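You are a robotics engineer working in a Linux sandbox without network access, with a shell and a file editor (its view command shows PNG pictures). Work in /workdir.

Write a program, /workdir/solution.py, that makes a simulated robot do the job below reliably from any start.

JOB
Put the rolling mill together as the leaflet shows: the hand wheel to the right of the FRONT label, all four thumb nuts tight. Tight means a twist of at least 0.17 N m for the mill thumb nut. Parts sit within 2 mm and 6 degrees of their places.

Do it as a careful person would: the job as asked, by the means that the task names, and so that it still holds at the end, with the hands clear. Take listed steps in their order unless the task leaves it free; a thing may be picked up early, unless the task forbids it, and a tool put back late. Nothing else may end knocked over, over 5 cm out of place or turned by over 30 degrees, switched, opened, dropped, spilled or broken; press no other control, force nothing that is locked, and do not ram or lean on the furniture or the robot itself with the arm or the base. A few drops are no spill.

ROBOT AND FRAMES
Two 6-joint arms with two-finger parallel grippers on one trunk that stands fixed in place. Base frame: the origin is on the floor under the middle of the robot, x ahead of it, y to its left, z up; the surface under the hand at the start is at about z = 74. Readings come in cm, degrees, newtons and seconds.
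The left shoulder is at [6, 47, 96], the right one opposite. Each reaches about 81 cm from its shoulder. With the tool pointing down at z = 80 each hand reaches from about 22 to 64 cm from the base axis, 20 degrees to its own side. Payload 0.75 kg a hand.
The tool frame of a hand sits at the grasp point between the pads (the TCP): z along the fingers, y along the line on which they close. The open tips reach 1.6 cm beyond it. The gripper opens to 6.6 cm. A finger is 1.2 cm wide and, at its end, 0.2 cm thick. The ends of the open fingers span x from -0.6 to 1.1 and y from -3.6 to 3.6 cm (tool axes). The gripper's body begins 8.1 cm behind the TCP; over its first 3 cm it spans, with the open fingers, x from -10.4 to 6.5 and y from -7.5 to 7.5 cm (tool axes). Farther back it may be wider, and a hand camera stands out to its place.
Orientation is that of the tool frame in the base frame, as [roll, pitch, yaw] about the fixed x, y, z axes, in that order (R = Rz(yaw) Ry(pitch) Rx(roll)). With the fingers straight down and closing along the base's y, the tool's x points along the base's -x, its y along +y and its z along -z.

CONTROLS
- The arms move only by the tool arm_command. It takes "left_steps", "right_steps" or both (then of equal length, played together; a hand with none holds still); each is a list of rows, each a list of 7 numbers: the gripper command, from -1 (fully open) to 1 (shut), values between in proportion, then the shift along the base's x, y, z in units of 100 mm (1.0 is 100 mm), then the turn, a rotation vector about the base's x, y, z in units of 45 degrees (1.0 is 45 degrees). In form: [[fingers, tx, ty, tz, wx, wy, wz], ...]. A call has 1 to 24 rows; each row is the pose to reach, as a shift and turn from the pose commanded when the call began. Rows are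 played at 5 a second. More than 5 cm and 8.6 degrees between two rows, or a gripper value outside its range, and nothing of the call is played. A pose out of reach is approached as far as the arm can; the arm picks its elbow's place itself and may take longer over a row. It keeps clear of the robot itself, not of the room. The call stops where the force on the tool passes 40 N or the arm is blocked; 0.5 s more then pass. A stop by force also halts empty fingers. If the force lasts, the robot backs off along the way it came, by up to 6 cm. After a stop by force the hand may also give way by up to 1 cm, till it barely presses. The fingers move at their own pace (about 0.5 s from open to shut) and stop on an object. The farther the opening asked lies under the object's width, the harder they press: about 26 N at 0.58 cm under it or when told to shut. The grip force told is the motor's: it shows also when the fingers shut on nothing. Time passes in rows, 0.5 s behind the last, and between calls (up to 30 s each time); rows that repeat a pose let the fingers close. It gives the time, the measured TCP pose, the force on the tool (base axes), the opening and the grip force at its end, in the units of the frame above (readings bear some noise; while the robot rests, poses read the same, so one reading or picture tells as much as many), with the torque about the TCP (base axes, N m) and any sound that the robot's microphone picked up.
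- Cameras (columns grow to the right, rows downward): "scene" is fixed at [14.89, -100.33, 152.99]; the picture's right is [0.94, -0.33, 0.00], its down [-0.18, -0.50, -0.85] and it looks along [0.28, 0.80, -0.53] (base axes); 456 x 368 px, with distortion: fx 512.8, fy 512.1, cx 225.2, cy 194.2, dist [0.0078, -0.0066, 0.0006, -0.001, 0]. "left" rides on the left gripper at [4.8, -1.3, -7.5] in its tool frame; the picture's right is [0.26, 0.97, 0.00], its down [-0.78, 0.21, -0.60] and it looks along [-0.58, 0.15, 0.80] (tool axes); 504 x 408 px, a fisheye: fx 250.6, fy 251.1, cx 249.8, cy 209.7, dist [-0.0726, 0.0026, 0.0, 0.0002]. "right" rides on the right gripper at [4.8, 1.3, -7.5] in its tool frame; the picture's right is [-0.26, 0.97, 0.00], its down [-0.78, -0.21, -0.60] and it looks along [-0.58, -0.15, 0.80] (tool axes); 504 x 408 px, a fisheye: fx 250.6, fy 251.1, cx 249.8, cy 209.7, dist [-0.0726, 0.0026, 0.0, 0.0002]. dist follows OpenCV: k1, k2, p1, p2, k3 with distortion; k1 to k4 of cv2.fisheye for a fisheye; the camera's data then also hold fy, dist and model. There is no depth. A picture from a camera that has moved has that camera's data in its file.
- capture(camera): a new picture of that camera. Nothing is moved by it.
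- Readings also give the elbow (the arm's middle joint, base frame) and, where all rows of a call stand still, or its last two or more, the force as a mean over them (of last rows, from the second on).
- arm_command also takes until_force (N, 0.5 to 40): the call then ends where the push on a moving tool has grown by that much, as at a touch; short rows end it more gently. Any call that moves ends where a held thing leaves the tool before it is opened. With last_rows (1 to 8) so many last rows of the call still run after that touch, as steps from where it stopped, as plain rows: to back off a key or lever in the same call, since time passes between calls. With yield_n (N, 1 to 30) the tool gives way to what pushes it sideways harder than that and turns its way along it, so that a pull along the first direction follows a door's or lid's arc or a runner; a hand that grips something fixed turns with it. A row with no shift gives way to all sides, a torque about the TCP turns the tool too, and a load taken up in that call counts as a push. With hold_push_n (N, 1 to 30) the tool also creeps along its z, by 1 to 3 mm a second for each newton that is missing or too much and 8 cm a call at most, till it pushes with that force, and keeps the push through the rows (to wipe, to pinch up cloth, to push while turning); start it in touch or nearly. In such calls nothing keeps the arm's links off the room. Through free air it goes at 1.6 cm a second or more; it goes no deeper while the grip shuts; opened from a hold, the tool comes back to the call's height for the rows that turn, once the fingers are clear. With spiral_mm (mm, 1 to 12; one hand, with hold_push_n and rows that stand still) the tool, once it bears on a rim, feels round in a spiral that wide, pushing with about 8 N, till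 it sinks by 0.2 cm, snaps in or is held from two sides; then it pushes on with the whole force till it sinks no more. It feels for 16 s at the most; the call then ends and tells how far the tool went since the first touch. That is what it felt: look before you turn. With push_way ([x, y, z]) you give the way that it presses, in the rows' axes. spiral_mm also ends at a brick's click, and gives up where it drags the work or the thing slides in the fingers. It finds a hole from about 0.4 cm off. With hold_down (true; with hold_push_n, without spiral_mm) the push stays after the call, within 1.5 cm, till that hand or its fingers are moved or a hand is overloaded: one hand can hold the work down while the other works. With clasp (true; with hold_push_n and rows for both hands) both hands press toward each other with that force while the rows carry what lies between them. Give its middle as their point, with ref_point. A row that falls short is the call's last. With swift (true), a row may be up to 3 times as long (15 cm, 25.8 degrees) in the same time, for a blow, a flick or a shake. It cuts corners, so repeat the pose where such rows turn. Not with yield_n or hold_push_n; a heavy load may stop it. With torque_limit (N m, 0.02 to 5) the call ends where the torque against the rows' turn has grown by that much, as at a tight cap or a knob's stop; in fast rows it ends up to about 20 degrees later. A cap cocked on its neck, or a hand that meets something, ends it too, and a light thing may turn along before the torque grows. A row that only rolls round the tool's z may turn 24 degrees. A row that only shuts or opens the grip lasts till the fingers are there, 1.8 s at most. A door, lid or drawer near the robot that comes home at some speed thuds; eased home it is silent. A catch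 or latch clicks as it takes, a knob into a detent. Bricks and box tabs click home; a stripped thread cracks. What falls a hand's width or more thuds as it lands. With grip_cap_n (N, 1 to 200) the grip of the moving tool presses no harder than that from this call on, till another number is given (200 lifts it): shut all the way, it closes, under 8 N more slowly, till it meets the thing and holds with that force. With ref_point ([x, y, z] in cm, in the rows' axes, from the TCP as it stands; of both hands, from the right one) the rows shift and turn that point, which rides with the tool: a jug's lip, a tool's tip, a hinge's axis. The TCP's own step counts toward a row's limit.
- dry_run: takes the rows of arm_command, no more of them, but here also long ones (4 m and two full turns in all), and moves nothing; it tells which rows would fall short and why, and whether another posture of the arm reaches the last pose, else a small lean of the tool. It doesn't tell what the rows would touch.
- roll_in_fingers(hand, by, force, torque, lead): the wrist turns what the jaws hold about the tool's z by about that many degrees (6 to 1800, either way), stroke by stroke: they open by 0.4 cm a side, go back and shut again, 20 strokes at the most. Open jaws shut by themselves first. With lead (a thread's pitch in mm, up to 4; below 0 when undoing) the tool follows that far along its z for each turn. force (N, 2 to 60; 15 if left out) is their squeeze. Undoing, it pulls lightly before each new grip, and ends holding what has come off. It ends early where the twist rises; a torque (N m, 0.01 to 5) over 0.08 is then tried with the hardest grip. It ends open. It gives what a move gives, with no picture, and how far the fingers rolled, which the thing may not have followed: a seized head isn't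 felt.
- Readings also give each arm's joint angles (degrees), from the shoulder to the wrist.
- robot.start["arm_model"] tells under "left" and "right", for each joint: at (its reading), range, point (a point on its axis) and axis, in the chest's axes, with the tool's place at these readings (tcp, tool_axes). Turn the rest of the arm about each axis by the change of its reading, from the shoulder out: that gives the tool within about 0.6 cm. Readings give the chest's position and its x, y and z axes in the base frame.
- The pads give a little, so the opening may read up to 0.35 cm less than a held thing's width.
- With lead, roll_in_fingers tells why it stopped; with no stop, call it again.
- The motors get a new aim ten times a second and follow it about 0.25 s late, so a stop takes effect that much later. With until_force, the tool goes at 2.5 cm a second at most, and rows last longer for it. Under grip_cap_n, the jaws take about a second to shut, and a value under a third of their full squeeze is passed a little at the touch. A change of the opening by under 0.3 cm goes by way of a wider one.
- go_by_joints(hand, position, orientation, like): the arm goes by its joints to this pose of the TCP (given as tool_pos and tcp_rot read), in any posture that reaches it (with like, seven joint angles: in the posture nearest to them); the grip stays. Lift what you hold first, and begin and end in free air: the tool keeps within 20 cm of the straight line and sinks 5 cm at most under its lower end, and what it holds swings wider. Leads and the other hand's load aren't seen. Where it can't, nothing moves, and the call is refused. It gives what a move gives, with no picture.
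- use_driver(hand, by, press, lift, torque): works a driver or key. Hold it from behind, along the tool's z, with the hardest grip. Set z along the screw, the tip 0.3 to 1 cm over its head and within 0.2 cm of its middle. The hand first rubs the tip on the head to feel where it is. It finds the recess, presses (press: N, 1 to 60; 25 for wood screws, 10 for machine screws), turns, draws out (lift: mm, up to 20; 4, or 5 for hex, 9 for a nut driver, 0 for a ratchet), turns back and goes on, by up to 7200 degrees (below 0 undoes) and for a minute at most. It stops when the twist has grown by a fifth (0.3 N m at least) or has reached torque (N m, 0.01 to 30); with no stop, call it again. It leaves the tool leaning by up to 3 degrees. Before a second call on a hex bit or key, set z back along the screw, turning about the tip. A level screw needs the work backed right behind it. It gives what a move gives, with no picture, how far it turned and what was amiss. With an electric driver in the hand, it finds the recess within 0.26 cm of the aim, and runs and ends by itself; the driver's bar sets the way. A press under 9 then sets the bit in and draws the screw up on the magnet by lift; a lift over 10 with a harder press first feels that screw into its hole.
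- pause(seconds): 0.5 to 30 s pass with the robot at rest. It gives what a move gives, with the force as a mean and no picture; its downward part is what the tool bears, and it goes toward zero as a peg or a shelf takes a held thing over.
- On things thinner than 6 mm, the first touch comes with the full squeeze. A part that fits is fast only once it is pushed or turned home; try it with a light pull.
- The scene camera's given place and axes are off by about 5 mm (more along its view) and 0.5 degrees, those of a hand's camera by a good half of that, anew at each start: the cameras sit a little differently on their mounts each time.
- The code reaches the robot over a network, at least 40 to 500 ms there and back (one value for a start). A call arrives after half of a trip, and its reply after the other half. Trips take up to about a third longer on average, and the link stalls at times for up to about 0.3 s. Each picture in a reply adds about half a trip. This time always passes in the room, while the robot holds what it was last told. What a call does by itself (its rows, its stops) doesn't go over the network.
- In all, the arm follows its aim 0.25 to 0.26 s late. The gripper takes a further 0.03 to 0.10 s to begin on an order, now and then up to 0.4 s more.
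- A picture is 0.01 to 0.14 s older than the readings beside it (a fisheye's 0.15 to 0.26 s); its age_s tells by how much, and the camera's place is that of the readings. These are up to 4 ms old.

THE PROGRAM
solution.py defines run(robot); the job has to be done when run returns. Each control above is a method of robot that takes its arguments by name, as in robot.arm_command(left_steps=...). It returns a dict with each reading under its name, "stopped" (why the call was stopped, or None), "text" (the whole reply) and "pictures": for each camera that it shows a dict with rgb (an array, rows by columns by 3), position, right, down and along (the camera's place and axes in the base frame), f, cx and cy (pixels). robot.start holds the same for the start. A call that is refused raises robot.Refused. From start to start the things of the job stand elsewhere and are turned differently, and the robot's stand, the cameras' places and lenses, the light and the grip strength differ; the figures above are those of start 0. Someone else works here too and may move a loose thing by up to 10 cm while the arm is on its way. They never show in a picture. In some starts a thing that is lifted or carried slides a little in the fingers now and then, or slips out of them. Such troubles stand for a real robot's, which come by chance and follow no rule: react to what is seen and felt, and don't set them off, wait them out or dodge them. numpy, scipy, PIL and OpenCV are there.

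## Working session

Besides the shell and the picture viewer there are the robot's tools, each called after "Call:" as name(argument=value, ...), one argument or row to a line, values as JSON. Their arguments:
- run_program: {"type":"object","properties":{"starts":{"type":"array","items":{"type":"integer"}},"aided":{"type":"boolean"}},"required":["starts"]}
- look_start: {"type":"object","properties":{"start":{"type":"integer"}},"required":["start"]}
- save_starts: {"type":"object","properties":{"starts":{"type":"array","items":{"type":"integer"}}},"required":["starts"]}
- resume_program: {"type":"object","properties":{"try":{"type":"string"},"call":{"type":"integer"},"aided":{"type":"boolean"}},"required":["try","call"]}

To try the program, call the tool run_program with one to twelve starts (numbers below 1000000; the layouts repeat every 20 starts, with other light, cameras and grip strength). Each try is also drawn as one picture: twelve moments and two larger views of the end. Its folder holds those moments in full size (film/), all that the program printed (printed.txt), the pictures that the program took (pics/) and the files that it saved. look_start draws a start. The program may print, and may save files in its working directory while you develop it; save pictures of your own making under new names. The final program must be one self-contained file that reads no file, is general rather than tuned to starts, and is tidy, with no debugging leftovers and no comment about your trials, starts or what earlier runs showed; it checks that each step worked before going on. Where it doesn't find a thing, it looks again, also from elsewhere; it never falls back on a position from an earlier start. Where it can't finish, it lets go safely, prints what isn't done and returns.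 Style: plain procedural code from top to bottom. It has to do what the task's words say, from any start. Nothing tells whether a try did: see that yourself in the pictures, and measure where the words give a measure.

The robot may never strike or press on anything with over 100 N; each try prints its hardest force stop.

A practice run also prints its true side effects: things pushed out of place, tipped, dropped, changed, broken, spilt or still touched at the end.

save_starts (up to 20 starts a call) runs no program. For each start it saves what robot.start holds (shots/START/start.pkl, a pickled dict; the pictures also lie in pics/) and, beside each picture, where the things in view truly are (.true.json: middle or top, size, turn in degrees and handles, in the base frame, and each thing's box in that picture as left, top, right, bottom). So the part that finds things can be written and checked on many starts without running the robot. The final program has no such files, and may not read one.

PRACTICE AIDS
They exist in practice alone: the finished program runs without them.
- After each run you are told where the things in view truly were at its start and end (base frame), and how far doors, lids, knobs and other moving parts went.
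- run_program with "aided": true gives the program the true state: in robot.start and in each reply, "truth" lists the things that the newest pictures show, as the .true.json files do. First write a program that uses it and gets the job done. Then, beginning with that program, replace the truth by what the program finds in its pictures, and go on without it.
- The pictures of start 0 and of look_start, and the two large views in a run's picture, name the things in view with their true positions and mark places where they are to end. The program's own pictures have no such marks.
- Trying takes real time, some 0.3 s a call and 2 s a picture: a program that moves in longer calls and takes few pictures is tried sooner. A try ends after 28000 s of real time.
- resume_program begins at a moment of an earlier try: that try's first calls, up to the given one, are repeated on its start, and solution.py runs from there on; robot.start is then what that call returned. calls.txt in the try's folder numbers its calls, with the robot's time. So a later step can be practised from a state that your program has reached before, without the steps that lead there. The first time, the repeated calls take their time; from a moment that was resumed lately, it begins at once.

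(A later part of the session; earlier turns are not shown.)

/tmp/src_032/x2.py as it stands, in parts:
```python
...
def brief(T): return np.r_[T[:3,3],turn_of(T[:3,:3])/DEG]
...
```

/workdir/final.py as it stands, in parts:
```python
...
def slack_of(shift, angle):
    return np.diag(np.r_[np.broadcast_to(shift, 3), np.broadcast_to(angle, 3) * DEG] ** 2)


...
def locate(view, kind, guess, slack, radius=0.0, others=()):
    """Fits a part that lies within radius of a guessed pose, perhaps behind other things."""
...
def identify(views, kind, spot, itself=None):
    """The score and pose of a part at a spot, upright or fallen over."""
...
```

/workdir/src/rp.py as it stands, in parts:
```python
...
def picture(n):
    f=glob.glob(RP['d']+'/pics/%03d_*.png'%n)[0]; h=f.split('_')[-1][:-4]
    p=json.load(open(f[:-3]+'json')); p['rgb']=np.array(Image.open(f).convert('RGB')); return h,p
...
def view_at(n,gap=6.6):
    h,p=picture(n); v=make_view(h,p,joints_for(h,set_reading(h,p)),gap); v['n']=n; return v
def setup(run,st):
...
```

```bash
cd /workdir/src; export OMP_NUM_THREADS=1 OPENBLAS_NUM_THREADS=1; sed -n 1,30p show.py; cat > t55.py <<'E'
from rp import *
setup(47,259); dev.note=print
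out=[]
pm=dev.paint_map
def pale(view,paint,glints=True):
    return np.clip(12*(250-view['rgb'].min(2).astype(np.float32)),0,255).astype(np.uint8)
for tint,f in (((0,0),pm),(BOARD_TINT,pm),(BOARD_TINT,pale)):
    arms['right']['tint']=tint; dev.paint_map=f
    for kind,ns,spot in (('yoke',(147,149),(58,-5,76)),('yoke',(215,217),(58,-5,76)),('gear',(152,154),(41.8,-3.1,75.5)),('gear',(224,226),(41.8,-3.1,75.5)),('handle',(219,222),(41.8,-15.6,78))):
        vs=[view_at(n) for n in ns]; s,T=identify(vs,kind,np.array(spot)); print(tint,kind,round(s,2),brief(T),[round(locate(v,kind,T,slack_of(.3,3))['score'],2) for v in vs])
im=[picture(n)[1]['rgb'][30:330,90:410,::-1] for n in (147,215,152,224,219,149,217,154,226,222)]
cv2.imwrite('../v/a.png',np.vstack([np.hstack(im[:5]),np.hstack(im[5:])]))
E
python3 t55.py
```

```text
# show.py RUN START "call numbers" [size] [crop margin]
from dev import *
D=pickle.load(open(glob.glob(f'/workdir/runs/{int(sys.argv[1]):03d}_start{sys.argv[2]}*/draw.pkl')[0],'rb')); G={}
for v,r in D: G.setdefault(v['n'],(v,[]))[1].append(r)
ix=[max(k for k in G if k<=i) for i in eval('['+sys.argv[3]+']')]; size=int(sys.argv[4]) if len(sys.argv)>4 else 400
sheet([draw(*G[i],crop=int(sys.argv[5]) if len(sys.argv)>5 else 15,size=size) for i in ix],min(len(ix),1600//size),'a.png',ix)
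(0, 0) yoke 0.06 [ 57.49  -7.93  76.19  12.26  -1.58 119.35] [np.float64(0.04), np.float64(0.07)]
(0, 0) yoke 0.48 [ 58.3   -5.03  76.91  13.8    6.94 125.94] [np.float64(0.56), np.float64(0.45)]
(0, 0) gear 0.02 [ 41.91  -3.82  76.2  -15.46  -1.36  14.99] [np.float64(0.02), 0.0]
(0, 0) gear 0.0 [41.8 -3.1 75.6  0.   0.   0. ] [0.0, 0.0]
(0, 0) handle 0.04 [ 42.1  -16.01  77.11  -3.11 -15.   119.25] [np.float64(0.09), 0.0]
(0.15, 0.26) yoke 0.18 [ 58.13  -5.37  76.53   9.74  -0.6  125.9 ] [np.float64(0.22), np.float64(0.2)]
(0.15, 0.26) yoke 0.48 [ 58.3   -5.03  76.91  13.8    6.94 125.94] [np.float64(0.56), np.float64(0.45)]
(0.15, 0.26) gear 0.02 [ 41.91  -3.82  76.2  -15.46  -1.36  14.99] [np.float64(0.02), 0.0]
(0.15, 0.26) gear 0.0 [41.8 -3.1 75.6  0.   0.   0. ] [0.0, 0.0]
(0.15, 0.26) handle 0.09 [ 42.07 -16.14  77.17  -3.65 -11.97 115.08] [np.float64(0.09), 0.0]
(0.15, 0.26) yoke 0.18 [ 58.07  -5.41  76.66   9.39   0.2  125.58] [np.float64(0.16), np.float64(0.2)]
(0.15, 0.26) yoke 0.27 [ 58.63  -5.29  76.6    2.83   8.95 129.75] [np.float64(0.34), np.float64(0.26)]
(0.15, 0.26) gear 0.02 [ 41.91  -3.82  76.2  -15.59  -1.27  14.98] [np.float64(0.02), 0.0]
(0.15, 0.26) gear 0.0 [41.8 -3.1 75.6  0.   0.   0. ] [0.0, 0.0]
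(0.15, 0.26) handle 0.06 [ 41.98 -16.53  77.52 -13.53 -11.56 115.61] [np.float64(0.12), 0.0]
```

View /workdir/v/a.png

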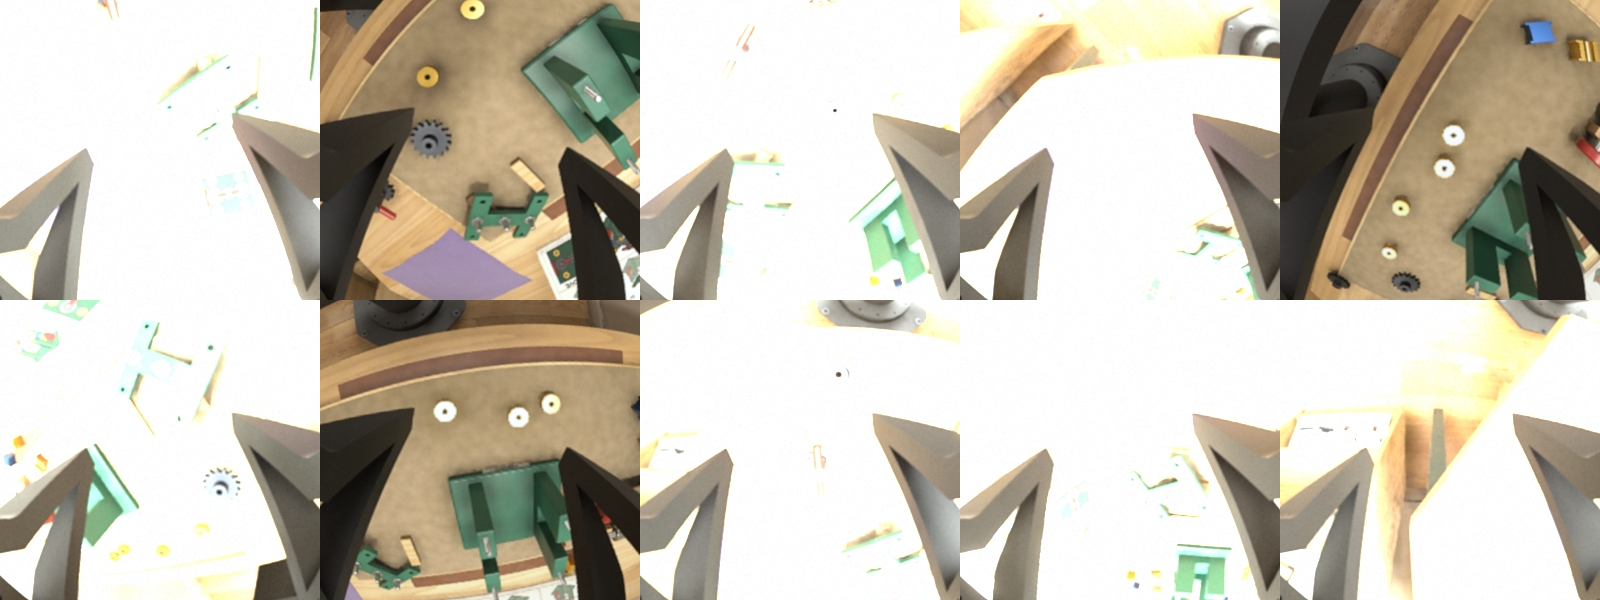

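```bash
cd /workdir/src; cat order.txt; wc -l p*.py; cat pb_run.py
```

```text
p1_geometry p2_shapes p2c_parts p3a_view p3_fit p4_eye p5_motion p6_room p7_sight p8_find p9_plan pa_steps pb_run x2
   147 p1_geometry.py
    92 p2_shapes.py
    60 p2b_dev.py
   110 p2c_parts.py
   157 p3_fit.py
    22 p3a_dev.py
    52 p3a_view.py
    62 p4_eye.py
   204 p5_motion.py
    79 p6_room.py
    61 p7_sight.py
   357 p8_find.py
   260 p9_plan.py
   446 pa_steps.py
   171 pb_run.py
    11 pics.py
  2291 total


# ---------------------------------------------------------------- sliding the mill
# The hand slides the mill by a front post. It pushes in strokes, swinging about its fingertips with the elbow at
# rest, because the elbow's friction would add to the force that the robot reads and stop it.

SWINGS = (27, 22, 17, 12, 0)
LIFT = 0.4


def swung(grip, angle):
    """A grip on a post, or an array of them, swung about the fingertips to lean so many degrees more."""
    R, result = turn(-angle * DEG * Y), grip.copy()
    result[..., :3, :3] = R @ grip[..., :3, :3]
    result[..., :3, 3] += (grip - result)[..., :3, :3] @ TIPS
    return result


def post_grip(goal, swings):
    """The hand, the grip on a post and the swing with which to slide the mill. An arm is stiffest along its reach."""
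    grips, widths, _, _ = grips_of('frame')
    choices = []
    for hand, swing in itertools.product(SIDE, swings):
        costs = ((135 - tilt_of(grips) / DEG + swing / 2) / 10) ** 2 + 2 * (grips[:, 1, 3] * SIDE[hand] > 0) - 0.3 * swing
        for T, held in ((state['work'], grips), (goal, swung(grips, swing))):
            points = np.vstack([apply(part['pose'] if part['seat'] is None else T @ part['seat'], SHAPES[part['kind']]['cloud'])
                                for part in parts])
            room = np.minimum(*(clearance(T @ held @ pose(-back * Z), widths + PLAY, points) for back in (0, 4)))
            costs = costs + np.where(room > 0.3, 0, np.inf)
            costs = costs + np.maximum(*(reach_costs(hand, T @ held @ pose(-back * Z), 60) for back in (0, 5)))
        costs = costs - 20 * abs(unit((goal - state['work'])[:3, 3]) @ unit(goal[:3, 3] - SHOULDER[hand]))
        choices.append((costs.min(), hand, grips[costs.argmin()], swing))
    cost, hand, grip, swing = min(choices, key=lambda choice: choice[0])
    note('post %.1f' % cost, hand, swing, brief(grip), round(180 - tilt_of(grip) / DEG), joints_at(hand, state['work'] @ grip) // DEG, joints_at(hand, goal @ swung(grip, swing)) // DEG)  # dev
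    if cost == np.inf:
        raise Trouble('there is no way to grip the frame')
    return hand, grip, swing


def haul(hand, goal, grips):
    """Slides the held mill toward a goal with as much force as that takes, bearing some of its weight.

    The hand passes through the grips on the way, and stops at the last. Returns about where the mill then is."""
    def rest():
        return (apply(goal @ grips[0], TIPS) - apply(tool(hand), TIPS)) * [1, 1, 0]

    way, effort, k = unit(rest()), 8.0, 0
    for _ in range(40):
        before, elbow = rest(), joints(hand)[2]
        if before @ way < 0.6 or gap_of(hand) < 1.2 or 0 < k == len(grips) - 1:
            break
        course = unit(before - (before @ way - 5) * way)
        arms[hand]['force'] = effort * (course + LIFT * Z)
        choices = joints_at(hand, pose(0.2 * course - before) @ goal @ grips)
        k = np.argmin(abs(choices[:, 2] - elbow))
        choices[1:, 2] = elbow
        if not follow(hand, [choices[k]], 0.5, free=False):
            break
        note('  shove', k, rest()[:2], '%.2f %.0f' % (apply(tool(hand), TIPS)[2] - 78.8, effort), state['reading'][hand + '_force'], gap_of(hand))  # dev
        spare = 35 - length(state['reading'][hand + '_force'])
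        effort = np.clip(effort + min(2 * (1.3 - (before - rest()) @ way), 0.4 * spare), 4, 32)
    arms[hand]['force'], mill = 0 * Z, pose(-rest()) @ goal
    follow(hand, [joints_at(hand, mill @ grips[k])], 1.5, free=False)
    return mill


def shove(goal, swings):
    """Slides the mill over the board toward a goal."""
    hand, grip, swing = post_grip(goal, swings)
    park(OTHER[hand])
    arms[hand]['gap'] = OPEN
    travel(hand, state['work'] @ grip @ pose(-5 * Z))
    see_mill(look(hand), 1.0)
    set_gap(hand, 1.8 + PLAY)
    slide(hand, state['work'] @ grip)
    settle(hand, state['work'] @ grip, TIPS, 0.15, 0.3)
    set_gap(hand, 0)
    move_mill(haul(hand, goal, np.array([swung(grip, angle) for angle in np.arange(0, swing + 0.1, 0.25)])))
    set_gap(hand, 1.8 + PLAY)
    slide(hand, tool(hand) @ pose(-5 * Z), free=False)
    regain_aim(hand)
    find_mill()
    note('SHOVED', brief(state['work']), brief(goal))  # dev


def bring_mill(goal, near_enough, swings):
    for _ in range(12):
        if length((state['work'] - goal)[:2, 3]) < near_enough:
            return
        clear_ground(lane_to(goal), goal)
        shove(goal, swings)
    raise Trouble('the mill did not slide far enough')


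def fetch_mill():
    bring_mill(work_place(), 1.8, (0,))


def return_mill():
    bring_mill(state['home'], 2.0, SWINGS)


# ---------------------------------------------------------------- the job

def recover():
    """Brings both hands into free air, empty. Finds the mill again if they were at it, and looks for lost parts."""
    at_mill = bool(parts) and any(length((tool(hand) - state['work'])[:2, 3]) < 16 for hand in SIDE)
    state['astray'] = state['astray'] or at_mill
    state['lane'] = state['lane'][:0]
    for hand, arm in arms.items():
        if not arm['load'] and arm['gap'] < 2:
            set_gap(hand, gap_of(hand) + 1)
        if tool(hand)[2, 3] < BOARD + 17:
            slide(hand, raised(tool(hand), min(8, BOARD + 18 - tool(hand)[2, 3])), 1.5, free=False)
        lose_aim(hand)
        if arm['load']:
            put_back(arm['load'])
    if state['astray']:
        find_mill()
        state['astray'] = False
    for kind in filter(missing, list(state['last seen'])):
        search_near(kind)
    search_bench()


def attempt(action, *arguments):
    """Tries a step until it has worked. Tells whether it did."""
    state['failed'] = []
    for tries in range(9):
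        state.update(tries=tries, grip=None)
        try:
            if tries:
                recover()
            action(*arguments)
            return True
        except (Trouble, state['robot'].Refused) as trouble:
            state['troubles'] += 1
            state['failed'] += [state['grip']] if state['grip'] else []
            note('TROUBLE', trouble)  # dev
            print(f'Trying again, because {trouble}.')
    return False


def begin(robot):
    state.update({'robot': robot, 'reading': robot.start, 'troubles': 0, 'astray': False,
                  'last seen': {}, 'lane': np.zeros((0, 2)), 'barred': []})
    for hand in SIDE:
        arms[hand] = {'error': np.zeros(9), 'lags': FIRST_LAGS, 'gap': OPEN, 'load': None, 'force': 0 * Z,
                      'tint': BOARD_TINT}
        lose_aim(hand)
        regain_aim(hand)


def run(robot):
    begin(robot)
    mounts = [(f'mounting a {step[0]}', mount, *step) for step in STEPS]
    nuts = [('tightening a nut', tighten, *STEPS[k]) for k in (9, 12, 10, 11)]
    jobs = [('finding the parts', survey), ('drawing the frame near', fetch_mill), *mounts[:-3], *nuts, *mounts[-3:-1],
            ('mounting the handle', mesh, *STEPS[-1]), ('putting the mill back', return_mill)]
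    for k, (_, *job) in enumerate(jobs):
        if k < FIRST[0]: continue  # dev
        if not attempt(*job):
            print('Not done: ' + ', '.join(name for name, *_ in jobs[k:]) + '.')
            note('GAVE UP', k)  # dev
            attempt(recover)
            break
        checkpoint(k)  # dev
    else:
        print('The mill is assembled.')
    for hand in SIDE:
        attempt(park, hand)
```

```bash
cd /workdir/src; grep -n "capture" p*.py; awk 'length>135 {print FILENAME": "FNR": "length}' p*.py
```

```text
p7_sight.py:6:    view = make_view(hand, state['robot'].capture(camera=hand)['pictures'][hand], joints(hand), gap_of(hand))
p8_find.py:302:            shots.append((state['robot'].capture(camera=hand)['pictures'][hand], gap_of(hand)))
p2b_dev.py: 36: 207
p2b_dev.py: 41: 278
p2b_dev.py: 45: 172
p2b_dev.py: 46: 184
p2b_dev.py: 53: 167
p2b_dev.py: 57: 175
p2b_dev.py: 59: 155
p2b_dev.py: 60: 170
p3_fit.py: 116: 140
p3a_dev.py: 20: 167
p9_plan.py: 206: 137
p9_plan.py: 215: 282
pa_steps.py: 318: 196
pa_steps.py: 418: 193
pb_run.py: 34: 192
pb_run.py: 59: 153
pics.py: 8: 177
```

```bash
cd /workdir/src; cat p7_sight.py; sed -n 280,357p p8_find.py; sed -n 200,216p p9_plan.py; sed -n 112,118p p3_fit.py; cat p3a_view.py
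```

```text
# ---------------------------------------------------------------- seeing where things are

def look(hand):
    view = make_view(hand, state['robot'].capture(camera=hand)['pictures'][hand], joints(hand), gap_of(hand))
    arms[hand]['lens'] = view['lens']
    view['n'] = BASE[0] + len(LOG)  # dev
    return view


def camera_of(view):
    return tool_at(view['hand'], view['q']) @ arms[view['hand']]['eye']


def screens_in(view, things):
    back = inv(camera_of(view))
    return [f for thing in things for f in faces_in(back @ thing['pose'], SHAPES[thing['kind']]['faces'])]


def neighbours(point, without=None):
    """The things that may stand in the way of a view of a point."""
    return [part for part in parts if part is not without and part['kind'] != 'board'
            and length(part['pose'][:2, 3] - point[:2]) < (9 if part['seat'] is None else 25)]


def with_teeth_turned(kind, guesses):
    """Guessed poses, and for a gear also those a third of a tooth to either side."""
    return [T @ spun(Z * angle * DEG) for T in guesses for angle in ((0, -7.5, 7.5) if kind == 'gear' else (0,))]


def locate(view, kind, guess, slack, radius=0.0, others=()):
    """Fits a part that lies within radius of a guessed pose, perhaps behind other things."""
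    camera, form, screens = camera_of(view), SHAPES[kind], screens_in(view, others)
    seen = inv(camera) @ guess
    starts = with_teeth_turned(kind, [seen, match(view, form, seen, radius, screens)[1]] if radius else [seen])
    reaches = (12, 7, 4, 3, 2) if radius > 1 and length(form['corners']).max() > 5 else (6, 4, 3, 2)
    result = max((fit(view, form, seen, slack, screens, reaches, start) for start in starts), key=lambda r: r['score'])
    DRAW.append(({'rgb': view['rgb'], 'lens': view['lens'], 'n': view.get('n')}, result))  # dev
    return {**result, 'pose': camera @ result['pose']}


def calibrate_arms(sightings, mill):
    """Finds the arms' errors and the pose of the frame, which stands level on the board, from views of it."""
    spread = np.tile(np.r_[np.array([0.7, 0.5, 0.5, 3, 2, 2]) * DEG, 0.5, 0.5, 0.5], 2)
    for _ in range(4):
        rows = [np.eye(18, 21) / spread[:, None]]
        wanted = [-np.r_[arms['left']['error'], arms['right']['error']] / spread]
        for hand, q, seen, slack in sightings:
            miss, rates = miss_of(hand, q, mill @ inv(seen), seen[:3, 3])
            J = np.zeros((6, 21))
            J[:, np.arange(9) + 9 * (hand == 'right')], J[:, 18:] = np.c_[rates, np.eye(6, 3)], -np.eye(6)[:, [0, 1, 5]]
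            W = np.linalg.inv(np.linalg.cholesky(slack + slack_of(0.06, 0.12))) @ np.kron(np.eye(2), mill[:3, :3].T)
            W = W / (1 + np.sum((W @ miss) ** 2) / 12) ** 0.25
            rows.append(W @ J)
            wanted.append(W @ miss)
        step = np.linalg.lstsq(np.vstack(rows), np.concatenate(wanted), rcond=None)[0]
        arms['left']['error'], arms['right']['error'] = arms['left']['error'] + step[:9], arms['right']['error'] + step[9:18]
        mill = pose(mill[:3, 3] + [*step[18:20], 0], turn(Z * step[20]) @ mill[:3, :3])
    state['residual'] = np.std(np.concatenate(wanted))  # dev
    return mill
         ((33, 28, 95), -12, 30))


def look_round(extra_spin=0):
    views = []
    for hand, side in SIDE.items():
        park(OTHER[hand])
        arms[hand]['gap'] = OPEN
        for position, lean, spin in ROUND:
            travel(hand, hanging(hand, np.array(position) * [1, -side, 1], lean, -side * (spin + extra_spin)))
            views.append(look(hand))
    return views


def survey():
    """Calibrates cameras and arms, and finds the frame and the loose parts."""
    parts.clear()
    for hand in SIDE:
        park(hand)
        shots = []
        for gap in (1.3, 3.3, OPEN):
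            set_gap(hand, gap)
            shots.append((state['robot'].capture(camera=hand)['pictures'][hand], gap_of(hand)))
        arms[hand].update(eye=calibrate_eye(hand, shots), error=np.zeros(9))
    views = look_round(-15 * state['troubles'] % 45)
    state['home'] = label_side(find_frame(views))
    parts.extend([new_part('frame', state['home'], pose()), new_part('board', state['home'])])
    move_mill(state['home'])
    bare = apply(state['home'], [(x, y, 0) for x in np.arange(-17, 12, 1.5) for y in (-14, -12, -10, 10, 12)])
    for hand in SIDE:
        colours = colours_at([view for view in views if view['hand'] == hand], bare, parts[:1])
        unclipped = colours[:, 0] <= max(240, np.percentile(colours[:, 0], 15))
        arms[hand]['tint'] = np.median(tint_of(colours[unclipped]), 0)
    for view in views:
        view['paints'].clear()
        del view['worth']
    find_parts(views, False)
    find_parts(views, True)
    search_bench()


def find_below(views, kind, tops):
    """Adds a part if the views show it about at one of some poses or straight below that."""
    others = neighbours(tops[0][:3, 3])
    camera, screens = camera_of(views[0]), screens_in(views[0], others)
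    tries = [match(views[0], SHAPES[kind], inv(camera) @ raised(T, -drop), 1.0, screens)
             for T in with_teeth_turned(kind, tops) for drop in np.arange(0, T[2, 3] - TABLE, 0.5)]
    score, T = max((refine_over(views, kind, camera @ seen, slack_of(0.3, 6), others)
                    for _, seen in sorted(tries, key=lambda t: -t[0])[:5]), key=lambda t: t[0])
    note('below', kind, round(score, 2), brief(T))  # dev
    if score > 0.36 and not any(overlap(new_part(kind, T), other) for other in others
                                if other['kind'] not in ('frame', 'yoke', 'gear') or other['kind'] == kind):
        parts.append(new_part(kind, T))


def search_near(kind):
    """Looks for a lost part around the place where it was last."""
    T = state['last seen'][kind]
    seat = min((state['work'] @ seats[0] for name, seats, _ in STEPS if name == kind and not seated_at(kind, seats[0])),
               key=lambda seat: length((seat - T)[:3, 3]))
    places = [(raised(seat, 3), BOARD + 11)] * int(length((T - state['work'])[:2, 3]) < 12) + [(T, BOARD)]
    for top, height in places:
        if missing(kind):
            point, radius = np.r_[top[:2, 3], height], 2 + SIGNS[kind][2] + state['troubles'] % 3
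            views = [look_at(point, radius)]
            views.append(look_at(point, radius + 4, views))
            if top is T:
                find_parts(views, True)
            if missing(kind):
                find_below(views, kind, [T] + [top] * (top is not T))


def search_bench():
    """Looks over the whole bench again if a part is missing."""
    if parts and any(map(missing, COUNTS)):
        find_parts(look_round(10 * (state['troubles'] % 4) - 20), True)


            if totals[moves] == np.inf or checked.issuperset(chain):
                return totals[moves], choices[moves][2][0], chain[1]
            check(next(k for k in chain if k not in checked))

    places, easy_lean = [part['pose']] + [mill @ seat for seat in seats], 22 if kind == 'yoke' else 35
    extras = np.float32([np.inf] + [np.nan] * len(seats))
    costs = np.array([costs_at(places[0], easy_lean)] + [np.where(np.tile(exact, 2), costs_at(T, 16, rise), np.inf) for T in places[1:]])
    checked = set(range(1, len(places))) if aside else set()
    cost, grip, goal = cheapest()
    if cost > REGRIP_COST + 1 + costs[0].min():
        rests = rests_for(part, lyings(part), mill)
        places += [T for T, _ in rests]
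        extras = np.float32(np.r_[extras, [REGRIP_COST + extra for _, extra in rests]])
        costs = np.vstack([costs] + [costs_at(T, easy_lean) for T, _ in rests])
        cost, grip, goal = cheapest()
    note('plan', kind, brief(part['pose']), 'cost %.1f' % cost, hands[grip // count], 'seat' if goal <= len(seats) else brief(places[goal]), 'lean %.0f %.0f' % tuple(180 - tilt_of(places[k] @ grips[grip % count]) / DEG for k in (0, goal)), widths[grip % count], len(checked))  # dev
    if cost > (20 if is_small(part) else 50) and not rough:
            T = stepped(T, np.linalg.solve(H, J.T @ (weight * miss) - prior @ step_of(inv(guess) @ T)))
        count = edges['weight'].sum()
        result = {'pose': T, 'score': edges['weight'] @ pull.max(1) / (count + 3), 'count': count,
                  'slack': np.linalg.inv(H)}
        result.update({'edges': edges, 'miss': miss + np.sum((pixels - edges['pixels']) * edges['normals'], 1), 'pull': pull.max(1)})  # dev
    return result



# ---------------------------------------------------------------- pictures
# A view is a picture with its slopes, and with the hand's joint angles at the time.

OPPONENT = np.float32([[0.3, 0.5, 0.2], [0.9, -0.9, 0], [0.4, 0.4, -0.8]])
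BOARD_TINT = (0.15, 0.26)


def make_view(hand, picture, q, gap):
    eye = arms[hand]['eye']
    lens = {key: picture[key] for key in ('f', 'fy', 'cx', 'cy', 'dist', 'model')}
    if 'clear' not in arms[hand]:
        rows, columns = np.indices(picture['rgb'].shape[:2])
        clear = np.hypot(columns - lens['cx'], rows - lens['cy']) < 246
        clear &= rays(lens, np.dstack([columns, rows])) @ eye[2, :3] > 0.08
        arms[hand]['clear'] = np.pad(clear[3:-3, 3:-3], 3)
    soft = cv2.GaussianBlur(picture['rgb'].astype(np.float32), (0, 0), 0.7)
    channels = cv2.transform(soft, OPPONENT)
    gx, gy = (cv2.Sobel(channels, -1, dx, 1 - dx).round().astype(np.int16) for dx in (1, 0))
    return {'hand': hand, 'q': q, 'lens': lens, 'rgb': soft.astype(np.uint8), 'gx': gx, 'gy': gy, 'paints': {},
            'floor': 12 + 0.12 * channels[..., 0], 'clear': arms[hand]['clear'],
            'fingers': faces_in(inv(eye), [faces_of(solid) for solid in finger_solids(gap, 0.08)])}


def tint_of(rgb):
    """Red over green and green over blue, as logarithms."""
    return -np.diff(np.log(rgb.astype(np.float32) + 8))


def paint_map(view, paint, glints=True):
    """How well each pixel suits a paint, from 0 to 255. With glints, the paint may also look white or dull."""
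    if (paint, glints) not in view['paints']:
        a, b = np.moveaxis(tint_of(view['rgb']) - np.float32(arms[view['hand']]['tint']), 2, 0)
        blue = view['rgb'][..., 2].astype(np.float32)
        around = cv2.resize(cv2.medianBlur(view['rgb'][::4, ::4, 2].copy(), 31), blue.shape[::-1])
        white = np.minimum(blue - 215, blue - around - 30) / 250
        tests = {GREEN: (-0.21 - a, b - a - 0.02, b + 0.3),
                 BLUE: (-0.27 - a - b, -0.14 - b) if glints else (-0.52 - a - b, -0.3 - b, -0.15 - a),
                 BRONZE: (a - 0.2, b - 0.08, b - a + 0.3, 1.1 * a + 0.12 - b),
                 BRASS: (b - 0.21, b - 1.2 * a - 0.1),
                 RED: (a - 0.22, a - b - 0.27),
                 IRON: (-0.14 - b, b + 0.42, 0.17 - abs(a + 0.13), (225 - view['rgb'][..., 1].astype(np.float32)) / 250),
                 STEEL: (0.2 - 0.3 * blue / (around + np.float32(1)), 0.18 - abs(a), 0.35 - abs(b))}
        suits = np.minimum.reduce(tests[paint])
        if glints and paint in (BLUE, BRONZE, BRASS, IRON):
            suits = np.maximum(suits, white)
        view['paints'][paint, glints] = np.clip(128 + 1800 * suits, 0, 255).astype(np.uint8)
    return view['paints'][paint, glints]
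DRAW=__import__('collections').deque(maxlen=1)  # dev
```

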